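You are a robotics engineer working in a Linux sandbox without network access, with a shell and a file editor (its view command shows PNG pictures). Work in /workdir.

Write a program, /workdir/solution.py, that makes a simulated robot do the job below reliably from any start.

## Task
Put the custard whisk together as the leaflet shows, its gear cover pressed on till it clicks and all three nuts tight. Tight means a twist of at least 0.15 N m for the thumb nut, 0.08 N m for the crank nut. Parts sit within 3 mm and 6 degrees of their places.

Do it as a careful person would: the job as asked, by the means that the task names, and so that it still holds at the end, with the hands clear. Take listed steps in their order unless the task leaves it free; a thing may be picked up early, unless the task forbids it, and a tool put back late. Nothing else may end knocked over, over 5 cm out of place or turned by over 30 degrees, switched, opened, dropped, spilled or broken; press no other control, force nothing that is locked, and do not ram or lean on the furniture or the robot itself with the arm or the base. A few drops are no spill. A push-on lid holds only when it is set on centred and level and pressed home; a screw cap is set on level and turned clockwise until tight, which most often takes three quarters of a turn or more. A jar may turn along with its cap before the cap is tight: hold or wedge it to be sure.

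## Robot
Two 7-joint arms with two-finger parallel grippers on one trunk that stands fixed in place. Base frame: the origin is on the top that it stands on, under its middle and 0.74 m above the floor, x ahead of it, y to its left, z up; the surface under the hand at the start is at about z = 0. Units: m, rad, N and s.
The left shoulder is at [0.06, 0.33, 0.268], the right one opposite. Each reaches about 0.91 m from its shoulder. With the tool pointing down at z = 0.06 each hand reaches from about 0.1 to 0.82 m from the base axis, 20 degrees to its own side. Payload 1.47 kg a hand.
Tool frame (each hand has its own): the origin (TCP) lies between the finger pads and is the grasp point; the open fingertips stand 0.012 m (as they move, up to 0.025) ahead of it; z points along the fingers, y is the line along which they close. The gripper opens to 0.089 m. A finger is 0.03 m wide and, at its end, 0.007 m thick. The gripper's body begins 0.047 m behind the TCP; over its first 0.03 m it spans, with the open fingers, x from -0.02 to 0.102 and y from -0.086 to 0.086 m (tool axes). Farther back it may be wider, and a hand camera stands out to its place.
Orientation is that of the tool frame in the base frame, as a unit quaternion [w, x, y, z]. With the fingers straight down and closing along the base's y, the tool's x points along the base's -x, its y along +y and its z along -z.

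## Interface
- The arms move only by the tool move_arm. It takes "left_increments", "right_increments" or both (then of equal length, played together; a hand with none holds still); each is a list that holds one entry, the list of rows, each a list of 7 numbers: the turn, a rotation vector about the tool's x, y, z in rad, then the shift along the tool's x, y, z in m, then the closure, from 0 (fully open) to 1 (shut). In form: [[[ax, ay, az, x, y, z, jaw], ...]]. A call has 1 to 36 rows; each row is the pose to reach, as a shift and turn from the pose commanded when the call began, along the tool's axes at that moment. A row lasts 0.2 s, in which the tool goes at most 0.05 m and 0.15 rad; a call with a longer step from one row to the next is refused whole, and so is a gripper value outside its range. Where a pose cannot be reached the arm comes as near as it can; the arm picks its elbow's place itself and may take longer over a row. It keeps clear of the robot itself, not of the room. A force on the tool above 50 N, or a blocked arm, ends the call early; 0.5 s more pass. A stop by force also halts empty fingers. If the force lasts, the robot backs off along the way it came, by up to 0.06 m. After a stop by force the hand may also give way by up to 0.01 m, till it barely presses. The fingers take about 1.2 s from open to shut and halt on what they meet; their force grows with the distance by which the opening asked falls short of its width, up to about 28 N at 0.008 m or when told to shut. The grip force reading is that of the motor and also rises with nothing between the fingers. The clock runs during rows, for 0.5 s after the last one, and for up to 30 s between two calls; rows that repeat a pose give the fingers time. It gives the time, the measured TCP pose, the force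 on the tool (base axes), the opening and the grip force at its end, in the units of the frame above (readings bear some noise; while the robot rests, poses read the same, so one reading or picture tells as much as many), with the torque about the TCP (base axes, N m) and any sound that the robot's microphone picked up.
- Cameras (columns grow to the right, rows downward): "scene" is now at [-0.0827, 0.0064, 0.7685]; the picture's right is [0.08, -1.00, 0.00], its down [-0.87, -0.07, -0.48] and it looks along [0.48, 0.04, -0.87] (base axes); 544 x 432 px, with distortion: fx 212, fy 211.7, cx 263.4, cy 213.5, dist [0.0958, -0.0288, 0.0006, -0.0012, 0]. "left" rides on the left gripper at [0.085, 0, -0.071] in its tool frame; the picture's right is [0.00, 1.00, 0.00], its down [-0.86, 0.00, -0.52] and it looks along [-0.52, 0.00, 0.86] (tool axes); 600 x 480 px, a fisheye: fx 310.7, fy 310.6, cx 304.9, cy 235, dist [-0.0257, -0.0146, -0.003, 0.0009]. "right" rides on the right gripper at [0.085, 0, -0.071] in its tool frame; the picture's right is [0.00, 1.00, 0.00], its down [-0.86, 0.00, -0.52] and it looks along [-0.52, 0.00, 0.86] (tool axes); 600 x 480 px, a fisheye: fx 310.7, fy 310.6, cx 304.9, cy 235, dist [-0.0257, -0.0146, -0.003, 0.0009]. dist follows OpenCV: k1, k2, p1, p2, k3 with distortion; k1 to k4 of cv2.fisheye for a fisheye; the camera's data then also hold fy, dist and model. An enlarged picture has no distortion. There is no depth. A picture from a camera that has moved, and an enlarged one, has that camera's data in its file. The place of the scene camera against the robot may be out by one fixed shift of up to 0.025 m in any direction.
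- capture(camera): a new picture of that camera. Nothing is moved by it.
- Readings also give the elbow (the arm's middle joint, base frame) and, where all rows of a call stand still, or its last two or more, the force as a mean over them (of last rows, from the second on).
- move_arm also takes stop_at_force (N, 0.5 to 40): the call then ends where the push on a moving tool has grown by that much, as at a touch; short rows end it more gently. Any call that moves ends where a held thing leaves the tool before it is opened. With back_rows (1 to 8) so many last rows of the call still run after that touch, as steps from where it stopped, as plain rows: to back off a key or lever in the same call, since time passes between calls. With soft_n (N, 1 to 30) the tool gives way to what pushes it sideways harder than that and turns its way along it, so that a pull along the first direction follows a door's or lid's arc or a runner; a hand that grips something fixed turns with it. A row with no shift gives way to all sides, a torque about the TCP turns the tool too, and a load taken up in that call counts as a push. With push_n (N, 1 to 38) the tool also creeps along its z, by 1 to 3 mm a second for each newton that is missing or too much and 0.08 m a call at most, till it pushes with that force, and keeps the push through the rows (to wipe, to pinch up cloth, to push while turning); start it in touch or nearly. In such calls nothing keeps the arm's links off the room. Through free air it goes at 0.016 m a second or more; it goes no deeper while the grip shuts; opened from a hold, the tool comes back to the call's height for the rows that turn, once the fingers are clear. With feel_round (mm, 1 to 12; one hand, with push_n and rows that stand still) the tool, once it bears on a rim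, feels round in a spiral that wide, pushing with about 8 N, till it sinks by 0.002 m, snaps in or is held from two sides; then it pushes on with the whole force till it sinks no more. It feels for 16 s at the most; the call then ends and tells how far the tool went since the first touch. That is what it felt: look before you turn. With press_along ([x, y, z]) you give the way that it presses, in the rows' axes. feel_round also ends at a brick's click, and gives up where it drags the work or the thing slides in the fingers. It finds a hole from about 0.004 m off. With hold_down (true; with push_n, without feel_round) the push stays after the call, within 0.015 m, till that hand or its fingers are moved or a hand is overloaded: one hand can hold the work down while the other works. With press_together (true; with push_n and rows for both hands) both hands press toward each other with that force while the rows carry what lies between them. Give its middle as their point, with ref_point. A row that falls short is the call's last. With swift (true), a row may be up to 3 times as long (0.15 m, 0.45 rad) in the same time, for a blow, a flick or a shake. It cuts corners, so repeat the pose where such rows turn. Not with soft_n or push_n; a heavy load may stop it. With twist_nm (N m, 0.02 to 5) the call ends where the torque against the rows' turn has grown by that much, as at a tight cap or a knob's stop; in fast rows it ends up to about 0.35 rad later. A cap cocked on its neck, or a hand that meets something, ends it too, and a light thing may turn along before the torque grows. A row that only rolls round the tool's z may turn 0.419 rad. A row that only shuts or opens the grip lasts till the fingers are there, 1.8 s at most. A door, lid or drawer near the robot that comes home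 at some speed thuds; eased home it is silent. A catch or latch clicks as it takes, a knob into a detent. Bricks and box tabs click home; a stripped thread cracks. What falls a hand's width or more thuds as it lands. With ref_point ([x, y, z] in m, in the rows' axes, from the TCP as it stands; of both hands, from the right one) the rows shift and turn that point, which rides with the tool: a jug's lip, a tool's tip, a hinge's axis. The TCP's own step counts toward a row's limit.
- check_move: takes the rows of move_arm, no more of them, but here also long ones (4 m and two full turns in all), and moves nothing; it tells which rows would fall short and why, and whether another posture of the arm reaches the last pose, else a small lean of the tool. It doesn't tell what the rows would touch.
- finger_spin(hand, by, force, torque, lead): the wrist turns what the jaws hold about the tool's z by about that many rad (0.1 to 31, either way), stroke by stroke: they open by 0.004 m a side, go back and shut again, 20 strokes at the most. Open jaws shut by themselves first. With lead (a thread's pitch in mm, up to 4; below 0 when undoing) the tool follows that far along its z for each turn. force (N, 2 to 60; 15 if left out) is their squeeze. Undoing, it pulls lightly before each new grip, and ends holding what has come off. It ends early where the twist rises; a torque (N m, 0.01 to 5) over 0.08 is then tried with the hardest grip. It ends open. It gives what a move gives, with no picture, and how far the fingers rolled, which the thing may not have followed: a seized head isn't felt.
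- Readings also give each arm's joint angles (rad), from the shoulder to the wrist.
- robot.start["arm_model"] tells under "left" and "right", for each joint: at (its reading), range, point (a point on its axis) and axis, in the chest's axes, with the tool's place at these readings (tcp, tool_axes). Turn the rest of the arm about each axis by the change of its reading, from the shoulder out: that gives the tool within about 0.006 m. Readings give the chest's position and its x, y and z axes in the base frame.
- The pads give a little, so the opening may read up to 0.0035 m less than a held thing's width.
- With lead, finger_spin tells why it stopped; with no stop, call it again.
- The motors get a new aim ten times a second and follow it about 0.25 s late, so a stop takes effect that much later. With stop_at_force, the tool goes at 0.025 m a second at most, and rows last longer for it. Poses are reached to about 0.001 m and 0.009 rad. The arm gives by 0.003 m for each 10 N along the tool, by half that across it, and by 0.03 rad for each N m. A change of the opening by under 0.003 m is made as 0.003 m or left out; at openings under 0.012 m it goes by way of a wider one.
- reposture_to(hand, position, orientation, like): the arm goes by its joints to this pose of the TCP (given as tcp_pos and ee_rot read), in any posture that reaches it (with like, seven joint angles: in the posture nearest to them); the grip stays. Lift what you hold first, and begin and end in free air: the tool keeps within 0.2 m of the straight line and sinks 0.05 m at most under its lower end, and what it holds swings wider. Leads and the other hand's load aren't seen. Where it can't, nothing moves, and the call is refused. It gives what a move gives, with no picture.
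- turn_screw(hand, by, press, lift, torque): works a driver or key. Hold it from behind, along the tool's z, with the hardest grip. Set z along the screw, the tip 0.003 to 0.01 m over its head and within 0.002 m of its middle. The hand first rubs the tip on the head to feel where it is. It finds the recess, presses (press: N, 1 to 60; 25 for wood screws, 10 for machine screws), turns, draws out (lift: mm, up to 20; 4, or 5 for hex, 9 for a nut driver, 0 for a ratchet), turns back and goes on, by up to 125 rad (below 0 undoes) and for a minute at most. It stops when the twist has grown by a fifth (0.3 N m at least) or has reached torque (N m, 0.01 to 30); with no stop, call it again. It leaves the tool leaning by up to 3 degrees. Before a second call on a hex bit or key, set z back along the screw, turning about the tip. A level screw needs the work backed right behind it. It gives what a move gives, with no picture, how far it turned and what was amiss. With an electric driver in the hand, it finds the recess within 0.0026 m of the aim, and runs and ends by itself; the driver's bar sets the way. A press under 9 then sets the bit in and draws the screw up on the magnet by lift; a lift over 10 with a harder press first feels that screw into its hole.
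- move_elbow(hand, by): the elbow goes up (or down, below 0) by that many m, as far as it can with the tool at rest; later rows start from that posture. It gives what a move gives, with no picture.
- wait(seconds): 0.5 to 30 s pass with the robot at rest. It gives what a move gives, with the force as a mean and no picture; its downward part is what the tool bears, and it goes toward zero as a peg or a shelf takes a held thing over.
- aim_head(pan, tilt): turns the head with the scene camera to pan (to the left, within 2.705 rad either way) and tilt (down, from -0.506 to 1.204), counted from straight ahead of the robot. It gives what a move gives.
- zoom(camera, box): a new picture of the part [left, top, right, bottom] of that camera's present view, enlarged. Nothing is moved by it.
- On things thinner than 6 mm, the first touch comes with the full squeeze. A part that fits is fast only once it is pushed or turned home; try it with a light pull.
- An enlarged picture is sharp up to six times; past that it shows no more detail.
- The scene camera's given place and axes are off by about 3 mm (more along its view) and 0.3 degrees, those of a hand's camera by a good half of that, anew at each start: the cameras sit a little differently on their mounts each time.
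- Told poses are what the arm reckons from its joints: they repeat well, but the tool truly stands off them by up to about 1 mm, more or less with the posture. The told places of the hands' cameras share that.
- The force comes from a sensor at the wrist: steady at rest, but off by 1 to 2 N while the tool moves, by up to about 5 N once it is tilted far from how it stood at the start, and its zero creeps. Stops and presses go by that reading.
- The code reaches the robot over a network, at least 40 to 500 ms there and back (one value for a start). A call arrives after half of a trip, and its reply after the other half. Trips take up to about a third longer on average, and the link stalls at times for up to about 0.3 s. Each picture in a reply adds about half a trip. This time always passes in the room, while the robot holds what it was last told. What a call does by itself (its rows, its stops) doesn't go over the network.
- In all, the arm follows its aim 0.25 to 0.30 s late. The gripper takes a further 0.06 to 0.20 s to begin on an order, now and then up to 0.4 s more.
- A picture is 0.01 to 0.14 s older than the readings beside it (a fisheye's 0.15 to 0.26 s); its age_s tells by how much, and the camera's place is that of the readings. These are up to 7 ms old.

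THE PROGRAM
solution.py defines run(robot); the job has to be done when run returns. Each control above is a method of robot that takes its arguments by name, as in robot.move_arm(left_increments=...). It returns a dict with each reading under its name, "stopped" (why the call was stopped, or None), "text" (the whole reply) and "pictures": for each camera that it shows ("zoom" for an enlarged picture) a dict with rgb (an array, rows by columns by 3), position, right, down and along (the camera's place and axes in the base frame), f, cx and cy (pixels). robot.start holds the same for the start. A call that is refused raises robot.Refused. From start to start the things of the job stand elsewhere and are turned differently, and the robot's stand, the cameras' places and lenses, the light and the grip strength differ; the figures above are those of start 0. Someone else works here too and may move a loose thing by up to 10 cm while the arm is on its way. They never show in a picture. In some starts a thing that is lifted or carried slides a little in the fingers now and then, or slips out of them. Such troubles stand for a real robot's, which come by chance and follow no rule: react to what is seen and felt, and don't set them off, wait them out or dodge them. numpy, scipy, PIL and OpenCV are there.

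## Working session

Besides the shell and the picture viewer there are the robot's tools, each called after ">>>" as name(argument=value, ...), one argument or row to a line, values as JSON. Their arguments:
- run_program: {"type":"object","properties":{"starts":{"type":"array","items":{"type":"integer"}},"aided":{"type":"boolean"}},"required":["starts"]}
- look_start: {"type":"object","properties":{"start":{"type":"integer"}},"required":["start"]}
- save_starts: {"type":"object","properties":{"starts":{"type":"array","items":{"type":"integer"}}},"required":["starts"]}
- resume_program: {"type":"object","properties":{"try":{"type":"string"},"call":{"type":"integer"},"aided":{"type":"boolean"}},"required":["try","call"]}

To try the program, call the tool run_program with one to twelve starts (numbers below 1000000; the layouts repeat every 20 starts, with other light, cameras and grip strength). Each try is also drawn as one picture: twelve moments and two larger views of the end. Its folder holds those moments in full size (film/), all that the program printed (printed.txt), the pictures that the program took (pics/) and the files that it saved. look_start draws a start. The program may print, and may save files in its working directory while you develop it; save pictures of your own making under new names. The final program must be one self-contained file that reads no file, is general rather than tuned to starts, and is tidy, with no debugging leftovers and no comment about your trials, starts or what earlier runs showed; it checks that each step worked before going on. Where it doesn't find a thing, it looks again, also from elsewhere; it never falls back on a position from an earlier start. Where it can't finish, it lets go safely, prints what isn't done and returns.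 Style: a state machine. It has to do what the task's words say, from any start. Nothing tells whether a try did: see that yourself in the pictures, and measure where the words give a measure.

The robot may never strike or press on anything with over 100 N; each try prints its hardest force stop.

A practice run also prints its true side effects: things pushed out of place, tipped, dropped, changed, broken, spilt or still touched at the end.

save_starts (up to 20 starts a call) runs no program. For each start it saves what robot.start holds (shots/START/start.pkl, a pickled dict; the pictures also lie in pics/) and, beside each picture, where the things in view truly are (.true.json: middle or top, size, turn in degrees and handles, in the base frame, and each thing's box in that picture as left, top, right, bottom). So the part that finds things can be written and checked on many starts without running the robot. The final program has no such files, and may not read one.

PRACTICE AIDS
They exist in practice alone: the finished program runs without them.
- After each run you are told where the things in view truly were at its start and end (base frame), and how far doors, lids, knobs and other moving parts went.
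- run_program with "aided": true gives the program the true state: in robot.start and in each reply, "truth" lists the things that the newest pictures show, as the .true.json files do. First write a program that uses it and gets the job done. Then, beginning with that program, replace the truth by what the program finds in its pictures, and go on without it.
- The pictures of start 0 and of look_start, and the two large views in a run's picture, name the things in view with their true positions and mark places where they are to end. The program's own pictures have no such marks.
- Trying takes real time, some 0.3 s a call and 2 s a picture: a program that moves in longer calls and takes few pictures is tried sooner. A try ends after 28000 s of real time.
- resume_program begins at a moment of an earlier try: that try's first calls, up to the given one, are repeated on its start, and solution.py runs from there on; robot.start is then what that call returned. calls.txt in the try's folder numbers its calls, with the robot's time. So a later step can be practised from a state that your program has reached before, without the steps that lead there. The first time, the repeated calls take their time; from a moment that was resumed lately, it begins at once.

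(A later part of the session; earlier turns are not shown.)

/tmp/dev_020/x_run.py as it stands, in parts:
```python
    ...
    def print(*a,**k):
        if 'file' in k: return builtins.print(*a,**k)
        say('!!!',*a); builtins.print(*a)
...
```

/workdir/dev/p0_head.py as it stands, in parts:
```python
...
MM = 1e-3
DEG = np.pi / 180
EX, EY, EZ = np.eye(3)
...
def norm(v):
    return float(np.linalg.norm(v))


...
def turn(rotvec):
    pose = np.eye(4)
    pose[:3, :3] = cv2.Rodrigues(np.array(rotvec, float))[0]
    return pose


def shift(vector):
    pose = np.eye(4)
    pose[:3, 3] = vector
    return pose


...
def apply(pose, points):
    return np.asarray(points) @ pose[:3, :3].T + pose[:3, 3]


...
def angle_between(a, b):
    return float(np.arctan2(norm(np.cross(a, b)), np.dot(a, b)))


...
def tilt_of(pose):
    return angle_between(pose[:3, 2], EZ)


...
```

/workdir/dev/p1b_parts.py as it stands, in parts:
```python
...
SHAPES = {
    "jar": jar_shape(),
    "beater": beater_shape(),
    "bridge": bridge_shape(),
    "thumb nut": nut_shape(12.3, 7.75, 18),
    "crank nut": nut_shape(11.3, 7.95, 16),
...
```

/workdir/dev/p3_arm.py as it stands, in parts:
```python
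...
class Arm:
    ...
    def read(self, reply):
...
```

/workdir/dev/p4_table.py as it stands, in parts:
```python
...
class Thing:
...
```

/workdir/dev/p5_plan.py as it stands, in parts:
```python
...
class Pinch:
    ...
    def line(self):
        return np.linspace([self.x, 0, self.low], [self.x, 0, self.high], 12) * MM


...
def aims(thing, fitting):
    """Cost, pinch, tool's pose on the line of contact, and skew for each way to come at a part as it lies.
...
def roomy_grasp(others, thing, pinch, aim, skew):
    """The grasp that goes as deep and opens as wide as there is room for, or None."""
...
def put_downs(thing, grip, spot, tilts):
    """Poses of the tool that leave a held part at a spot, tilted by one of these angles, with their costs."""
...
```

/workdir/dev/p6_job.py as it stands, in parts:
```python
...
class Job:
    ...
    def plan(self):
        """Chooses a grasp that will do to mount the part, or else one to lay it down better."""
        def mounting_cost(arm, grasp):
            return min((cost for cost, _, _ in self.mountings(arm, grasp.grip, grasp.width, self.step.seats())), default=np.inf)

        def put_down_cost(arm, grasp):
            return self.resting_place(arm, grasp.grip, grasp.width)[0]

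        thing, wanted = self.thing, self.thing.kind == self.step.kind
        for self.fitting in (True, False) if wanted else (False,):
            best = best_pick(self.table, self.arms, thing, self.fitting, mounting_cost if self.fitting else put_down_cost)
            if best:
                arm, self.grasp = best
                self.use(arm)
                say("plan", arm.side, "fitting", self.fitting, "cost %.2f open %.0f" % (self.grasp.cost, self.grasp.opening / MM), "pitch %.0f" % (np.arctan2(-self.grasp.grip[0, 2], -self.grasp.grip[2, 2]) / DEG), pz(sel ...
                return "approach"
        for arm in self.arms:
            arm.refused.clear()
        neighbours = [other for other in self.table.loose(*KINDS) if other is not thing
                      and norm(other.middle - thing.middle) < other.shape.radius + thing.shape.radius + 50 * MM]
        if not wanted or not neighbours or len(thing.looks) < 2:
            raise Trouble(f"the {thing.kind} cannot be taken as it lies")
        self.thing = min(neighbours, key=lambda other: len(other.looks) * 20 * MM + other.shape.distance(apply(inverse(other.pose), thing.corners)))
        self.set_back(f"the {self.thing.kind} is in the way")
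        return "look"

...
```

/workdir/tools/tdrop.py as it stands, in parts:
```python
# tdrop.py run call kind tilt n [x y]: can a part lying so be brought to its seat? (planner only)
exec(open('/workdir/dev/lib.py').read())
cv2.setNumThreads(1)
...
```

```bash
cd /workdir && cat > /tmp/tg.py <<'F'
exec(open('/workdir/dev/lib.py').read())
kind,tilt=sys.argv[1],float(sys.argv[2])
R=turn(EX*tilt*DEG) if kind=='crank' and tilt==90 else turn(EY*tilt*DEG); sh=SHAPES[kind]
th=Thing(kind,shift([0.3,0.3,-apply(R,sh.corners-sh.middle)[:,2].min()])@R@shift(-sh.middle))
seen=set()
for cost,pinch,aim,skew in sorted(aims(th,False),key=lambda a:a[0]):
    g=roomy_grasp([],th,pinch,aim,skew)
    pitch=round(np.arctan2(-aim[2,0],-aim[2,2])/DEG); P=th.pose@aim
    key=(pinch.width,round(angle_between(-P[:3,2],EZ)/DEG),pitch,round(norm(aim[:3,3]-pinch.line.mean(0))/MM*np.sign((aim[:3,3]-pinch.line.mean(0))@aim[:3,0])),round(np.arcsin(abs(P[2,1]))/DEG))
    if key in seen or key[-1]>3: continue
    seen.add(key)
    if not g: continue
    out=[]
    for tilts in ((0.0,),(np.pi/2,-np.pi/2)):
        o=sorted({(round(c,1),round(tilt_of(p@g.grip)/DEG),round(angle_between(-p[:3,2],EZ)/DEG)) for c,p in put_downs(th,g.grip,np.zeros(3),tilts)}); out.append(o[:2])
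    print('w,lean,pitch,side,slope',key,'cost %.2f'%g.cost,out)
F
export OMP_NUM_THREADS=1; python3 /tmp/tg.py "crank nut" 180 | cut -c1-150| head -30; echo; python3 /tmp/tg.py crank 153 | cut -c1-150 | head -40
```

```text
w,lean,pitch,side,slope (22.7, 0, -180, 0, 0) cost 0.63 [[], []]
w,lean,pitch,side,slope (22.7, 0, 180, 0, 0) cost 0.63 [[], []]
w,lean,pitch,side,slope (22.7, 0, -180, 7, 0) cost 0.63 [[], []]
w,lean,pitch,side,slope (22.7, 0, -180, -7, 0) cost 0.63 [[], []]
w,lean,pitch,side,slope (22.7, 0, 180, 7, 0) cost 0.63 [[], []]
w,lean,pitch,side,slope (22.7, 0, 180, -7, 0) cost 0.63 [[], []]
w,lean,pitch,side,slope (22.7, 10, -170, -7, 0) cost 0.88 [[], []]
w,lean,pitch,side,slope (22.7, 10, 170, 7, 0) cost 0.88 [[], []]

w,lean,pitch,side,slope (24.2, 3, 150, 0, 0) cost 0.13 [[], [(np.float64(1.6), 90, 60), (np.float64(1.6), 98, 52)]]
w,lean,pitch,side,slope (24.2, 3, -150, 0, 0) cost 0.13 [[], [(np.float64(1.6), 90, 60), (np.float64(1.6), 98, 52)]]
w,lean,pitch,side,slope (24.2, 7, 160, 0, 0) cost 0.13 [[], [(np.float64(1.9), 98, 62), (np.float64(2.0), 106, 54)]]
w,lean,pitch,side,slope (24.2, 7, -160, 0, 0) cost 0.13 [[], [(np.float64(1.9), 98, 62), (np.float64(2.0), 106, 54)]]
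w,lean,pitch,side,slope (24.2, 13, 140, 0, 0) cost 0.13 [[], [(np.float64(1.3), 90, 50), (np.float64(1.4), 98, 42)]]
w,lean,pitch,side,slope (24.2, 13, -140, 0, 0) cost 0.13 [[], [(np.float64(1.3), 90, 50), (np.float64(1.4), 98, 42)]]
w,lean,pitch,side,slope (24.2, 17, 170, 0, 0) cost 0.26 [[], [(np.float64(2.2), 106, 64), (np.float64(2.3), 114, 56)]]
w,lean,pitch,side,slope (24.2, 17, -170, 0, 0) cost 0.26 [[], [(np.float64(2.2), 106, 64), (np.float64(2.3), 114, 56)]]
w,lean,pitch,side,slope (24.2, 23, 130, 0, 0) cost 0.13 [[], [(np.float64(1.0), 90, 40), (np.float64(1.1), 98, 32)]]
w,lean,pitch,side,slope (24.2, 23, -130, 0, 0) cost 0.13 [[], [(np.float64(1.0), 90, 40), (np.float64(1.1), 98, 32)]]
w,lean,pitch,side,slope (24.2, 27, 180, 0, 0) cost 0.38 [[], [(np.float64(2.6), 114, 66), (np.float64(2.9), 114, 66)]]
w,lean,pitch,side,slope (24.2, 27, -180, 0, 0) cost 0.38 [[], [(np.float64(2.6), 114, 66)]]
w,lean,pitch,side,slope (24.2, 33, 120, 0, 0) cost 0.13 [[], [(np.float64(0.8), 90, 30), (np.float64(0.9), 98, 22)]]
w,lean,pitch,side,slope (24.2, 33, -120, 0, 0) cost 0.13 [[], [(np.float64(0.8), 90, 30), (np.float64(0.9), 98, 22)]]
w,lean,pitch,side,slope (24.2, 37, -170, 0, 0) cost 0.26 [[], [(np.float64(2.6), 106, 64), (np.float64(2.6), 114, 56)]]
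w,lean,pitch,side,slope (24.2, 37, 170, 0, 0) cost 0.26 [[], []]
w,lean,pitch,side,slope (24.2, 43, 110, 0, 0) cost 0.13 [[], [(np.float64(0.5), 90, 20), (np.float64(0.6), 98, 12)]]
w,lean,pitch,side,slope (24.2, 43, -110, 0, 0) cost 0.13 [[], [(np.float64(0.5), 90, 20), (np.float64(0.6), 98, 12)]]
w,lean,pitch,side,slope (24.2, 47, -160, 0, 0) cost 0.13 [[], [(np.float64(2.3), 106, 54), (np.float64(2.3), 114, 46)]]
w,lean,pitch,side,slope (24.2, 47, 160, 0, 0) cost 0.13 [[], []]
w,lean,pitch,side,slope (20.8, 3, 150, 0, 0) cost 0.13 [[], []]
w,lean,pitch,side,slope (20.8, 3, -150, 0, 0) cost 0.13 [[], []]
w,lean,pitch,side,slope (20.8, 7, 160, 0, 0) cost 0.13 [[], []]
w,lean,pitch,side,slope (20.8, 7, -160, 0, 0) cost 0.13 [[], []]
w,lean,pitch,side,slope (20.8, 13, 140, 0, 0) cost 0.13 [[], [(np.float64(2.0), 114, 26)]]
w,lean,pitch,side,slope (20.8, 13, -140, 0, 0) cost 0.13 [[], [(np.float64(2.0), 114, 26)]]
w,lean,pitch,side,slope (24.2, 3, 150, 7, 0) cost 0.13 [[], [(np.float64(1.6), 90, 60), (np.float64(1.6), 98, 52)]]
w,lean,pitch,side,slope (24.2, 3, 150, -7, 0) cost 0.13 [[], [(np.float64(1.6), 90, 60), (np.float64(1.6), 98, 52)]]
w,lean,pitch,side,slope (24.2, 3, -150, 7, 0) cost 0.13 [[], [(np.float64(1.6), 90, 60), (np.float64(1.6), 98, 52)]]
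w,lean,pitch,side,slope (24.2, 3, -150, -7, 0) cost 0.13 [[], [(np.float64(1.6), 90, 60), (np.float64(1.6), 98, 52)]]
w,lean,pitch,side,slope (20.8, 17, 170, 0, 0) cost 0.38 [[], []]
w,lean,pitch,side,slope (20.8, 17, -170, 0, 0) cost 0.38 [[], []]
w,lean,pitch,side,slope (24.2, 7, 160, 7, 0) cost 0.13 [[], [(np.float64(1.9), 98, 62), (np.float64(2.0), 106, 54)]]
w,lean,pitch,side,slope (24.2, 7, 160, -7, 0) cost 0.13 [[], [(np.float64(1.9), 98, 62), (np.float64(2.0), 106, 54)]]
w,lean,pitch,side,slope (24.2, 7, -160, 7, 0) cost 0.13 [[], [(np.float64(1.9), 98, 62), (np.float64(2.0), 106, 54)]]
w,lean,pitch,side,slope (24.2, 7, -160, -7, 0) cost 0.13 [[], [(np.float64(1.9), 98, 62), (np.float64(2.0), 106, 54)]]
w,lean,pitch,side,slope (24.2, 13, 140, 7, 0) cost 0.13 [[], [(np.float64(1.3), 90, 50), (np.float64(1.4), 98, 42)]]
w,lean,pitch,side,slope (24.2, 13, 140, -7, 0) cost 0.13 [[], [(np.float64(1.3), 90, 50), (np.float64(1.4), 98, 42)]]
w,lean,pitch,side,slope (24.2, 13, -140, 7, 0) cost 0.13 [[], [(np.float64(1.3), 90, 50), (np.float64(1.4), 98, 42)]]
w,lean,pitch,side,slope (24.2, 13, -140, -7, 0) cost 0.13 [[], [(np.float64(1.3), 90, 50), (np.float64(1.4), 98, 42)]]
```

```bash
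cd /workdir; ls; wc -l dev/*.py; ls tools; ls runs 2>/dev/null | tail -5
```

```text
__pycache__
dev
pics
runs
shots
solution.py
start0
tools
v
    52 dev/exp_arm.py
    94 dev/lib.py
    32 dev/models_fit.py
   127 dev/p0_head.py
   123 dev/p1_shape.py
   173 dev/p1b_parts.py
   236 dev/p2_vision.py
   219 dev/p3_arm.py
   305 dev/p4_table.py
   340 dev/p5_plan.py
   669 dev/p6_job.py
    32 dev/shim.py
    18 dev/x_exp.py
    64 dev/x_run.py
    22 dev/x_survey.py
  2506 total
build.sh
dev.sh
final.sh
gs.py
lay.py
lg.py
mont.py
rect.py
sf.py
showlog.py
sv.py
svs.py
tdrop.py
tfind.py
tlook.py
tplan.py
021_start58
021_start59
021_start67
021_start73
021_start74
```

```bash
cd /workdir; cat dev/p0_head.py dev/p3_arm.py
```

```text
"""Assembles the custard whisk with two arms.

Each part is found by its colour, measured by fitting its edges in the hand cameras' pictures, stood
upright if need be, measured again in the fingers and set in its place by sight and touch.
"""
import itertools
from contextlib import suppress
from dataclasses import dataclass, field
from functools import lru_cache

import cv2
import numpy as np
from scipy.spatial import ConvexHull, cKDTree
from scipy.spatial.transform import Rotation

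MM = 1e-3
DEG = np.pi / 180
EX, EY, EZ = np.eye(3)


class Trouble(Exception):
    """A step did not work; the state machine decides what to do about it."""


class OutOfReach(Trouble):
    """An arm has no way to a pose, and has not set out."""


# ---------------------------------------------------------------------------------------------
# Rigid motions (4 x 4 matrices)
# ---------------------------------------------------------------------------------------------

def unit(v):
    return v / (np.linalg.norm(v, axis=-1, keepdims=True) + 1e-12)


def norm(v):
    return float(np.linalg.norm(v))


def wrap(angle, period=2 * np.pi):
    return (angle + period / 2) % period - period / 2


def turn(rotvec):
    pose = np.eye(4)
    pose[:3, :3] = cv2.Rodrigues(np.array(rotvec, float))[0]
    return pose


def shift(vector):
    pose = np.eye(4)
    pose[:3, 3] = vector
    return pose


def spin(angle):
    return turn(EZ * angle)


def frame(x, y, z, position):
    return shift(position) @ turn(Rotation.from_matrix(np.c_[x, y, z]).as_rotvec())


def placed(pose, position):
    pose = pose.copy()
    pose[:3, 3] = position
    return pose


def inverse(pose):
    result = np.eye(4)
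    result[:3, :3] = pose[:3, :3].T
    result[:3, 3] = -pose[:3, :3].T @ pose[:3, 3]
    return result


def apply(pose, points):
    return np.asarray(points) @ pose[:3, :3].T + pose[:3, 3]


def rotvec_of(pose):
    sine = np.array([pose[2, 1] - pose[1, 2], pose[0, 2] - pose[2, 0], pose[1, 0] - pose[0, 1]]) / 2
    cosine = (pose[0, 0] + pose[1, 1] + pose[2, 2] - 1) / 2
    if cosine < -0.99:
        return Rotation.from_matrix(pose[:3, :3]).as_rotvec()
    return sine / (norm(sine) + 1e-15) * np.arctan2(norm(sine), cosine)


def angle_between(a, b):
    return float(np.arctan2(norm(np.cross(a, b)), np.dot(a, b)))


def swing(a, b):
    """The rotation vector of the least turn that takes direction a to direction b."""
    axis = np.cross(a, b)
    if norm(axis) < 1e-9:
        axis = np.cross(a, EX if abs(a[0]) < 0.9 else EY)
    return unit(axis) * angle_between(a, b)


def tilt_of(pose):
    return angle_between(pose[:3, 2], EZ)


def yaw_of(pose):
    level = turn(swing(pose[:3, 2], EZ)) @ pose
    return float(np.arctan2(level[1, 0], level[0, 0]))


def heading(angle):
    return np.array([np.cos(angle), np.sin(angle), 0.0])


def gap_between(a, b):
    """Distance and angle between two poses."""
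    return norm(a[:3, 3] - b[:3, 3]), norm(rotvec_of(inverse(a) @ b))


FINGERS_DOWN = np.diag([-1.0, 1.0, -1.0, 1.0])


def tool_pose(position, yaw=0.0, pitch=0.0):
    """The tool pointing down; with pitch, its fingers lean away from the camera's side."""
    return shift(position) @ spin(yaw) @ FINGERS_DOWN @ turn(-EY * pitch)


# ---------------------------------------------------------------------------------------------
# Arms
# ---------------------------------------------------------------------------------------------

class Kinematics:
    """The arm's joints, to foresee which poses it reaches and which way its wrist has to turn."""

    def __init__(self, start, side):
        model = start["arm_model"][side]
        chest = shift(start["chest position"])
        self.at = np.array(model["at"])
        self.limits = np.array(model["range"])
        self.points = apply(chest, model["point"])
        self.axes = unit(np.array(model["axis"]))
        self.tool = chest @ frame(*model["tool_axes"], model["tcp"])
        self.shoulder = self.points[1]

    def chain(self, joints):
        """The tool's pose, and each joint's point and axis."""
        rot, offset = np.eye(3), np.zeros(3)
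        points, axes = np.empty((7, 3)), np.empty((7, 3))
        for i in range(7):
            points[i], axes[i] = rot @ self.points[i] + offset, rot @ self.axes[i]
            rot = rot @ cv2.Rodrigues(self.axes[i] * (joints[i] - self.at[i]))[0]
            offset = points[i] - rot @ self.points[i]
        pose = np.eye(4)
        pose[:3, :3] = rot
        return placed(pose, offset) @ self.tool, points, axes

    def follow(self, pose, joints, rounds=8):
        """Joints for a pose near the given joints' own, with the elbow drawn upright; None if there are none."""
        joints = np.array(joints, float)
        for _ in range(rounds):
            tool, points, axes = self.chain(joints)
            error = np.r_[pose[:3, 3] - tool[:3, 3], 0.3 * rotvec_of(pose @ tool.T)]
            jacobian = np.vstack([np.cross(axes, tool[:3, 3] - points).T, 0.3 * axes.T])
            solve = jacobian.T @ np.linalg.inv(jacobian @ jacobian.T + 1e-4 * np.eye(6))
            wish = np.zeros(7)
            wish[2] = -0.5 * joints[2]
            step = solve @ error + wish - solve @ (jacobian @ wish)
            joints += step * min(1.0, 0.6 / (np.abs(step).max() + 1e-9))
            if norm(error) < 2e-3 and np.abs(step).max() < 0.03:
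                break
        return joints if norm(error) < 5e-3 else None

    def posture(self, pose):
        """The arm's natural joints for a pose, or None."""
        wrist = pose[:3, 3] - 0.25 * pose[:3, 2] - self.shoulder
        joints = np.array([self.axes[0][2] * np.arctan2(wrist[1], wrist[0]), -0.3, 0, 2.4, 0, 1.0, 0])
        tool, _, axes = self.chain(joints)
        aligned = turn(swing(tool[:3, 2], pose[:3, 2])) @ tool
        joints[6] = rotvec_of(pose @ aligned.T) @ pose[:3, 2] * np.sign(axes[6] @ tool[:3, 2])
        joints = self.follow(pose, joints, 25)
        return None if joints is None else np.r_[joints[:6], wrap(joints[6])]

    def margin(self, joints):
        """How far the nearest joint is from its limit."""
        if joints is None:
            return -1.0
        return float(np.minimum(joints - self.limits[:, 0], self.limits[:, 1] - joints).min())


def glide(start, goal, step=0.04, roll=0.0, round_about=None):
    """Poses from start to goal, straight or round a vertical axis; lean and roll change evenly."""
    leans = [swing(-EZ, pose[:3, 2]) for pose in (start, goal)]
    yaws = [yaw_of(turn(-lean) @ pose @ FINGERS_DOWN) for lean, pose in zip(leans, (start, goal))]
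    rolled = roll + wrap(yaws[1] - yaws[0] - roll)
    swept = np.hypot(rolled, norm(leans[1] - leans[0]))
    shares = np.linspace(0, 1, 30)[:, None]
    track = start[:3, 3] + (goal[:3, 3] - start[:3, 3]) * shares
    if round_about is not None:
        ends = np.log([complex(*(pose[:2, 3] - round_about[:2])) for pose in (start, goal)])
        arc = np.exp(ends[0] + (ends[1] - ends[0]) * shares[:, 0])
        track[:, :2] = round_about[:2] + np.c_[arc.real, arc.imag]
    length = 29 * np.linalg.norm(np.diff(track, axis=0), axis=1).max()
    count = int(np.ceil(max(length / step, swept / min(0.13, step * 6), 1)))
    return [shift([np.interp(s, shares[:, 0], column) for column in track.T])
            @ turn(leans[0] + (leans[1] - leans[0]) * s) @ spin(yaws[0] + rolled * s) @ FINGERS_DOWN
            for s in np.arange(1, count + 1) / count]


def camera_pose(picture):
    return frame(picture["right"], picture["down"], picture["along"], picture["position"])


GIVE = 0.4 * MM  # how far the arm yields to each newton


class Arm:
    """One arm with its gripper and camera.

    aim: its commanded pose, as nearly as that can be told. load, grip: the part that it holds, and the pose of
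    that in the tool's frame. sounds: what was heard as it moved. refused: poses to which it found no way."""

    def __init__(self, robot, side):
        self.robot, self.side = robot, side
        self.kinematics = Kinematics(robot.start, side)
        self.lens = robot.start["pictures"][side]
        self.sounds, self.refused = "", []
        self.read(robot.start)
        self.mount = self.told_mount = inverse(self.pose) @ camera_pose(self.lens)
        self.asked = min(self.opening, WIDEST)
        self.white = self.load = self.grip = None

    def read(self, reply):
        w, x, y, z = reply[self.side + "_ee_rot"]
        self.pose = shift(reply[self.side + "_tcp_pos"]) @ turn(Rotation.from_quat([x, y, z, w]).as_rotvec())
        self.joints = np.array(reply[self.side + "_joint angles"])
        self.opening = reply[self.side + "_opening"]
        self.sounds += str(reply.get("heard") or "")
        self.aim = self.pose
        return reply

    @property
    def place(self):
        return self.pose[:3, 3].copy()

    def rows(self, poses):
        closure = float(np.clip(1 - self.asked / WIDEST, 0, 1))
        rows, rotvec = [], np.zeros(3)
        for pose in poses:
            step = inverse(self.aim) @ pose
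            short = rotvec_of(step)
            rotvec = min(short, short - 2 * np.pi * unit(short), key=lambda option: norm(option - rotvec))
            rows.append([*map(float, rotvec), *map(float, step[:3, 3]), closure])
        return {self.side + "_increments": [rows]}

    def reaches(self, path, then=()):
        """Asks whether the arm can go along a path, and on through some more poses."""
        rows = path[::-(len(path) // 30 + 1)][::-1] + list(then)
        return "fall short" not in self.robot.check_move(**self.rows(rows))["text"]

    def play(self, poses, **options):
        """One call, whatever comes of it."""
        if max(np.divide(gap_between(self.aim, poses[0]), (0.049, 0.148))) > 1:
            poses = glide(self.aim, poses[0])[:-1] + poses
        reply = self.read(self.robot.move_arm(**self.rows(poses[:36]), **options))
        if reply["stopped"]:
            return reply
        if "push_n" in options:
            self.aim = shift(-GIVE * np.array(reply[self.side + "_ft_force"])) @ self.pose
        elif gap_between(self.pose, poses[-1])[0] < 2.5 * MM:
            self.aim = placed(self.pose, 0.7 * poses[-1][:3, 3] + 0.3 * self.place)
        return reply

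    def follow(self, poses, **options):
        """Goes through poses in free air."""
        for first in range(0, len(poses), 20):
            part = poses[first:first + 20]
            stopped = self.play(part, **options)["stopped"]
            distance, angle = gap_between(self.pose, part[-1])
            if stopped or distance > 12 * MM or angle > 4 * DEG:
                raise Trouble(f"the {self.side} arm did not get where it was sent ({stopped})")

    def settle(self, pose, within=0.8 * MM):
        """Goes to a pose close by, and once more if the joints' play has left it too far off."""
        self.follow(glide(self.aim, pose, 5 * MM) + [pose], stop_at_force=8)
        if gap_between(self.pose, pose)[0] > within:
            self.follow([pose, pose])

    def feel(self, pose, force, step=2 * MM):
        """Goes slowly to a pose close by, or till it touches."""
        step = max(step, gap_between(self.aim, pose)[0] / 32)
        return self.play(glide(self.aim, pose, step) + [pose], stop_at_force=force)

    def raise_elbow(self):
        self.read(self.robot.move_elbow(hand=self.side, by=0.3))

    def spin(self, angle, **options):
        """Turns a nut stroke by stroke; tells why that stopped early, if it did."""
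        options = {name: float(value) for name, value in options.items()}
        return self.read(self.robot.finger_spin(hand=self.side, by=float(angle), **options))["stopped"] or ""

    def set_opening(self, width):
        self.asked = width
        self.play([self.aim])

    def pixel_of(self, points):
        """Where points show in the hand camera's whole picture."""
        local = apply(inverse(self.pose @ self.mount), points)
        angle = np.arctan2(np.linalg.norm(local[..., :2], axis=-1), local[..., 2])[..., None]
        bent = angle * (1 + self.lens["dist"][0] * angle ** 2 + self.lens["dist"][1] * angle ** 4)
        return np.array([self.lens["cx"], self.lens["cy"]]) + self.lens["f"] * bent * unit(local[..., :2])

    def picture(self, box):
        shot = self.robot.zoom(camera=self.side, box=[int(side) for side in box])["pictures"]["zoom"]
        self.pose = placed(camera_pose(shot) @ inverse(self.told_mount), self.place)
        return View(shot["rgb"], self.pose @ self.mount, shot["f"], (shot["cx"], shot["cy"]),
                    [(hand_shape(round(self.opening / MM)), self.pose)], self.white)

    def picture_of(self, points, border=8 * MM):
        """An enlarged picture that takes in these points."""
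        pixels = self.pixel_of(np.vstack([np.reshape(points, (-1, 3)) + border * way for way in (*np.eye(3), *-np.eye(3))]))
        size = np.array(self.lens["rgb"].shape[1::-1])
        pixels = np.clip(pixels, 0, size)
        half = np.minimum(max(np.ptp(pixels, axis=0).max(), 100), size) / 2
        middle = np.clip((pixels.min(0) + pixels.max(0)) / 2, half, size - half)
        return self.picture([*(middle - half), *(middle + half)])

    def calibrate(self):
        """Finds how the camera really sits on the hand, by the outline of the open fingers."""
        views = []
        for box in ([110, 270, 230, 410], [385, 270, 505, 410]):
            view = self.picture(box)
            grey = cv2.GaussianBlur(view.rgb, (0, 0), 1).max(2)
            dark, light = np.percentile(grey, (20, 70))
            outline = np.interp(grey, (0.65 * dark + 0.35 * light, 0.35 * dark + 0.65 * light + 1), (0, 200))
            views.append(View(np.dstack([outline] * 3), view.camera, view.focal, view.centre))
        pose = self.pose
        for reach in (6 * MM, 1.5 * MM):
            fit = fit_edges(finger_outline(), pose, views, reach, (4 * MM, 0.15 * DEG))
            pose = fit.pose
        note("fingers", Fit(inverse(self.pose) @ pose, fit.scores, fit.lengths, fit.slips))  # DEV
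        if fit.scores.min() < 0.35:
            return False
        self.mount = inverse(pose) @ self.pose @ self.mount
        return True
```

```bash
cd /workdir; cat dev/p4_table.py
```

```text
# ---------------------------------------------------------------------------------------------
# What is known of the table, and finding things on it
# ---------------------------------------------------------------------------------------------

CELL = 3 * MM
GRID = np.dstack([*np.meshgrid(np.arange(-0.06, 0.75, CELL), np.arange(-0.66, 0.72, CELL), indexing="ij"), np.zeros((270, 460))])
LEVEL = ((30 * MM, 30 * MM, 0.7 * MM), (0.2 * DEG, 0.2 * DEG, 10 * DEG))


@dataclass(eq=False)
class Thing:
    kind: str
    pose: np.ndarray
    score: float = 1.0
    seat: np.ndarray = None
    looks: list = field(default_factory=list)

    @property
    def shape(self):
        return SHAPES[self.kind]

    @property
    def middle(self):
        return apply(self.pose, self.shape.middle)

    @property
    def corners(self):
        return apply(self.pose, self.shape.corners)


def mosaic(views, tint, height, hiders=()):
    """A tint over the grid at some height, as the mean of the views, and where any view shows the grid."""
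    total, weight = np.zeros((2, *GRID.shape[:2]), np.float32)
    for view in views:
        pixels, depth = view.project(GRID + EZ * height)
        pixels = np.where(depth[..., None] > 0.01, pixels, -9).astype(np.float32)
        free = 1 - cv2.dilate(view.silhouette([*view.blockers, *hiders]), np.ones((9, 9))).astype(np.float32)
        seen = cv2.remap(free, pixels, None, cv2.INTER_NEAREST)
        seen *= (unit(view.eye - GRID)[..., 2] ** 8).astype(np.float32)
        total += seen * cv2.remap(view.tint(tint), pixels, None, cv2.INTER_LINEAR)
        weight += seen
    return total / (weight + 1e-9), weight > 0


def sweep(layers, yaws):
    """Level poses, best first, at which outlines (mm) cover the most of their evidence maps."""
    reach = int(max(np.abs(outline).max() for _, outlines in layers for outline, _ in outlines) * 1.42 * MM / CELL) + 1
    best, best_yaw = np.full(GRID.shape[:2], -np.inf), np.zeros(GRID.shape[:2])
    for yaw in yaws:
        score = 0
        for evidence, outlines in layers:
            kernel = np.zeros((2 * reach + 1,) * 2, np.float32)
            for outline, weight in outlines:
                cv2.fillConvexPoly(kernel, (apply(spin(yaw), outline)[:, 1::-1] * MM / CELL + reach + 0.5).astype(np.int32), weight)
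            score = score + cv2.filter2D(evidence, -1, kernel, borderType=cv2.BORDER_CONSTANT)
        best_yaw[score > best] = yaw
        best = np.maximum(best, score)
    return [shift(GRID[cell]) @ spin(best_yaw[cell]) for cell in peaks(best, 0.12, 0)]


def peaks(score, apart, least):
    size = 2 * int(apart / CELL) + 1
    cells = np.argwhere((score > least) & (score >= cv2.dilate(score, np.ones((size, size)))))
    return sorted(map(tuple, cells), key=lambda cell: -score[cell])


def matches(kind, site, floor, view, slack, keep):
    """The poses near a site, lying on that floor, whose edges best match the view."""
    shape = SHAPES[kind]
    cell = max(shape.radius / 42, 0.6 * MM)
    span = int(slack / cell)
    size = 2 * (int(1.25 * shape.radius / cell) + span + 2)
    local = view.aimed(site, size / 2 * cell, size)
    tensor = cv2.GaussianBlur(local.tensor(0.7), (0, 0), 0.6)
    strengths = [np.maximum(edge_strength(tensor, np.cos(a), np.sin(a)), 0) for a in np.arange(12) * np.pi / 12]
    clear = [cv2.GaussianBlur(cv2.dilate(s / (s + 0.03), np.ones((3, 3))), (0, 0), 0.8) for s in strengths]
    windows = np.lib.stride_tricks.sliding_window_view(np.float32(clear), (2 * span + 1,) * 2, (1, 2))
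    found = []
    for rest in KINDS[kind].rests:
        height = floor - apply(rest, shape.corners - shape.middle)[:, 2].min()
        middle = local.on_plane(local.centre, height)
        points, tangents, weights = shape.template(unit(view.eye - middle) @ rest[:3, :3])
        pixels, normals, _ = edge_normals(local, middle + apply(rest, points), apply(rest, tangents))
        columns, rows = np.clip(np.rint(pixels).astype(int) - span, 0, size - 2 * span - 1).T
        bins = np.rint(np.arctan2(normals[:, 1], normals[:, 0]) * 12 / np.pi).astype(int) % 12
        score = np.tensordot(np.float32(weights), windows[bins, rows, columns], 1)
        row, column = np.unravel_index(score.argmax(), score.shape)
        middle = local.on_plane(local.centre + [column - span, row - span], height)
        found.append((score.max(), shift(middle) @ rest @ shift(-shape.middle)))
    chosen = []
    for _, pose in sorted(found, key=lambda item: -item[0]):
        if all(angle_between(pose[:3, 2], other[:3, 2]) > 12 * DEG
               or norm(apply(pose, shape.middle) - apply(other, shape.middle)) > 6 * MM for other in chosen):
            chosen.append(pose)
        if len(chosen) == keep:
            break
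    return chosen


def tint_share(kind, pose, view):
    """How well the colours inside a part's outline suit it, from 0 to 1."""
    shape = SHAPES[kind]
    pixels = view.project(apply(pose, shape.core))[0]
    columns, rows = pixels[view.sees(apply(pose, shape.core))].astype(int).T
    if len(rows) == 0:
        return 0.0
    if kind == "beater":
        return 1 - float(np.mean(view.tint("red")[rows, columns]))
    return float(view.tint("ivory" if kind == "small gear" else KINDS[kind].tint)[rows, columns].mean())


class Table:
    def __init__(self, arms):
        self.things = [Thing("arm base", shift(arm.kinematics.shoulder * [1, 1, 0])) for arm in arms]
        self.things.append(Thing("mast", np.eye(4)))
        self.gone = []

    def forget(self, thing):
        """A thing is not there after all; what looks like it at that place is to be doubted."""
        self.things.remove(thing)
        self.gone.append(thing)

    def all(self, *kinds):
        return [thing for thing in self.things if thing.kind in kinds]

    def but(self, one):
        return [thing for thing in self.things if thing is not one]

    def loose(self, *kinds):
        return [thing for thing in self.all(*kinds) if thing.seat is None]

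    def hiders(self, *but):
        return [(thing.shape, thing.pose) for thing in self.things
                if thing not in but and thing.kind not in ("board", "block", "wall")]

    @property
    def jar(self):
        return self.all("jar")[0]

    @property
    def fitted(self):
        return [thing for thing in self.things if thing.seat is not None]

    def move_jar(self, pose):
        self.jar.pose = pose
        for thing in self.fitted:
            thing.pose = pose @ thing.seat

    def whisk(self):
        """The jar and what is mounted on it, as one shape."""
        return joined([(self.jar.shape, np.eye(4)), *((thing.shape, thing.seat) for thing in self.fitted
                                                      if thing.kind in ("bridge", "thumb nut", "cover"))])

    def levelled(self, kind, pose):
        """The pose made exactly level, if the part lies flat as nearly as can be seen."""
        shape = SHAPES[kind]
        up = EZ * np.sign(pose[2, 2])
        if angle_between(pose[:3, 2], up) * np.ptp(shape.corners[:, :2], axis=0).max() > 2.5 * MM:
            return pose
        middle = apply(pose, shape.middle)
        return shift(middle) @ turn(swing(pose[:3, 2], up)) @ shift(-middle) @ pose

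    def floor(self, point):
        """The height of the table or board under a point."""
        boards = [board for board in self.all("board", "block") if (np.abs(
            apply(inverse(board.pose), point) - board.shape.middle) < board.shape.corners.max(0))[:2].all()]
        return max([board.corners[:, 2].max() for board in boards], default=0.0)

    def find_fixtures(self, views):
        if not self.all("leaflet"):
            self.find_leaflet(views)
        self.find_jar(views)
        if not self.all("block"):
            self.things = [thing for thing in self.things if thing.kind != "board"]
            self.find_boards(views)

    def best_level(self, kind, shape, poses, views, reach, least):
        """The best fit of a shape that stands level, from any of these poses."""
        views = [view.behind(self.hiders(*self.all(kind), *self.fitted)) for view in views]
        fits = [fit_edges(shape, pose, facing(views, shape, pose, 3), reach, LEVEL, play=MM) for pose in poses]
        fit = max(fits, key=lambda fit: fit.score, default=None)
        if fit is None or fit.score < least:
            raise Trouble(f"the {kind} is not to be seen")
        note(kind, fit)  # DEV
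        return fit.pose

    def add_level(self, kind, poses, views, reach, least):
        self.things.append(Thing(kind, self.best_level(kind, SHAPES[kind], poses, views, reach, least)))
        return self.things[-1]

    def find_leaflet(self, views):
        """By its two red drawings of the finished whisk, and the print above them."""
        layers = []
        for height, y0, y1 in ((42, -176, -72), (58, -27, 71)):
            x = height / np.tan(62 * DEG)
            layers.append((mosaic(views, "red", height * MM, self.hiders())[0],
                           [(rectangle(x - 24, x + 24, y0 - 20, y1 + 20, 0), -0.5), (rectangle(x - 9, x + 9, y0, y1, 0), 1)]))
        layers.append((mosaic(views, "busy", 0.115, self.hiders())[0], [(rectangle(50, 72, -200, 200, 0), 0.25)]))
        poses = [pose @ spin(yaw * DEG) for pose in sweep(layers, np.arange(-12, 13, 2) * DEG)[:2] for yaw in (-2, 2)]
        leaflet = self.add_level("leaflet", poses, views, 10 * MM, 0.12)
        self.things.append(Thing("wall", shift(EX * (leaflet.pose[0, 3] + 0.2))))

    def find_jar(self, views):
        """By its red rim and lugs, and the bridge once that is on."""
        red, _ = mosaic(views, "red", LUG_TOP * MM, self.hiders(*self.all("jar"), *self.fitted))
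        outlines = [(circle(112, 0), -0.3), (rectangle(-102, 102, -14, 14, 0), 1), (circle(71, 0), 1), (circle(60, 0), -0.5)]
        outlines += [(rectangle(-105, 105, -29, 29, 0), 1) for thing in self.fitted if thing.kind == "bridge"]
        poses = sweep([(red, outlines)], np.arange(0, 180, 5) * DEG)[:2]
        if not self.all("jar"):
            self.add_level("jar", poses, views, 8 * MM, 0.15)
            return
        before = yaw_of(self.jar.pose)
        poses = [placed(spin(before + wrap(yaw_of(pose) - before, np.pi)), pose[:3, 3]) for pose in poses]
        self.move_jar(self.best_level("jar", self.whisk(), [self.jar.pose, *poses], views, 8 * MM, 0.15))

    def find_boards(self, views):
        wood, seen = mosaic(views, "wood", 10 * MM, self.hiders())
        outlines = [(rectangle(-135, 135, -150, 150, 0), -1), (rectangle(-120, 120, -135, 135, 0), 1)]
        poses = sweep([(wood - 0.3 * seen, outlines)], np.arange(-90, 90, 3) * DEG)
        boards = [self.add_level("board", poses[k:k + 1], views, 8 * MM, 0.1) for k in (0, 1)]
        self.add_level("block", [board.pose @ spin(yaw) @ shift([-0.05, 0.06, 0.01]) for board in boards
                                 for yaw in (0, np.pi)], views, 3 * MM, 0.05)

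    def measure(self, kind, pose, views, reach, *but):
        """A loose part's fit in the views, scored by its edges and its colour."""
        shape = SHAPES[kind]
        views = facing([view.behind(self.hiders(*but)) for view in views], shape, pose, 2)
        sure_of_depth = len(views) > 1 or norm(views[0].eye - pose[:3, 3]) < 0.3
        fit = fit_edges(shape, pose, views, reach, ((6 * MM, 6 * MM, 6 * MM if sure_of_depth else MM), 15 * DEG),
                        play=0.7 * MM, most=400)
        fit.scores *= min(1.0, 0.3 + 1.1 * max(tint_share(kind, fit.pose, view) for view in views))
        fit.scores *= min(1.0, max(share_seen(shape, fit.pose, view) for view in views) / 0.7)
        fit.scores *= 1.0 if apply(fit.pose, shape.corners)[:, 2].min() > -9 * MM else 0.5
        return fit

    def identify(self, kind, site, views, tries, *but):
        """Fits of a part of this kind near a site, however it lies; the best comes first."""
        shape = SHAPES[kind]
        view = facing([view.behind(self.hiders(*but)) for view in views], shape, shift(site - shape.middle), 1)[0]
        poses = matches(kind, site, min(self.floor(site), 10 * MM), view, KINDS[kind].slack, tries)
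        fits = [self.measure(kind, pose, views, 2.5 * MM + shape.radius / 20, *but) for pose in poses]
        return sorted(fits, key=lambda fit: -fit.support)

    def examine(self, thing, view):
        """The best fit of a part in a picture from close by."""
        kind = thing.kind
        fits = self.identify(kind, thing.middle, [view], 40 if "nut" in kind else 16, thing)[:5]
        rolls = (22, 45, 67) if kind == "beater" else ()
        poses = [thing.pose, *(fits[0].pose @ spin(roll * DEG) for roll in rolls)]
        fits += [self.measure(kind, pose, [view], 3 * MM, thing) for pose in poses]
        return max((self.measure(kind, fit.pose, [view], 1.2 * MM, thing) for fit in fits), key=lambda fit: fit.support)

    def find(self, kind, views, least=0.1, near=None):
        """Looks for the missing parts of a kind, everywhere or near a point, and adds those that it finds."""
        traits = KINDS[kind]
        missing = traits.count - len(self.all(kind))
        if not missing:
            return
        height = 25 * MM if kind in ("beater", "crank", "cover") else 18 * MM
        evidence, _ = mosaic(views, traits.tint, height, self.hiders())
        x, y = self.all("leaflet")[0].pose[:2, 3]
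        evidence[(GRID[..., 0] > x + 0.2) | (np.abs(GRID[..., 1] - y) > 0.6)] = 0
        if near is not None:
            evidence[np.linalg.norm((GRID - near)[..., :2], axis=2) > 0.16 + SHAPES[kind].radius] = 0
        evidence = cv2.GaussianBlur(evidence, (0, 0), traits.spread / CELL)
        cells = peaks(evidence, 1.5 * traits.spread, 0.04)[:missing + (4 if traits.tint == "busy" else 2)]
        fits = [self.identify(kind, GRID[cell] + EZ * height, views, 4)[0] for cell in cells]
        for fit in fits:
            fit.scores *= 0.7 ** sum(thing.kind == kind and norm(apply(fit.pose, thing.shape.middle) - thing.middle) < 25 * MM
                                     for thing in self.gone)
        for fit in sorted(fits, key=lambda fit: -fit.score):
            thing = Thing(kind, fit.pose, fit.score)
            note(kind, fit)  # DEV
            if fit.score > least and len(self.all(kind)) < traits.count and all(
                    norm(thing.middle - other.middle) > 20 * MM for other in self.all(kind)):
                self.things.append(thing)


def keyed(kind, pose, view, turns, play=0.3 * MM):
    """The fit of a part's square or hexagon, from whichever of these turns (degrees) suits the view best."""
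    return max((fit_edges(KEYS[kind], pose @ spin(angle * DEG), [view], 3 * play, (play, (0.1 * DEG, 0.1 * DEG, 3 * DEG)),
                          pose[:3, :3], most=200) for angle in turns), key=lambda fit: fit.score)


def phased(kind, pose, view):
    """A gear looks the same turned by a tooth, but for its key: the pose turned so that this fits too."""
    pitch = {"small gear": 30, "large gear": 20}.get(kind)
    if pitch is None:
        return pose
    turned = rotvec_of(inverse(pose) @ keyed(kind, pose, view, (0, pitch, -pitch)).pose)[2]
    return pose @ spin(round(turned / DEG / pitch) * pitch * DEG)


def share_seen(shape, pose, view):
    return float(view.sees(apply(pose, shape.points[::max(1, len(shape.points) // 40)])).mean())


def facing(views, shape, pose, count):
    """The views that show a thing best."""
    merits = [share_seen(shape, pose, view) ** 2 / norm(apply(pose, shape.middle) - view.eye) for view in views]
    order = np.argsort(merits)[::-1][:count]
    return [views[k] for k in order if merits[k] >= 0.25 * merits[order[0]]]


def note(*a): pass  # DEV
```

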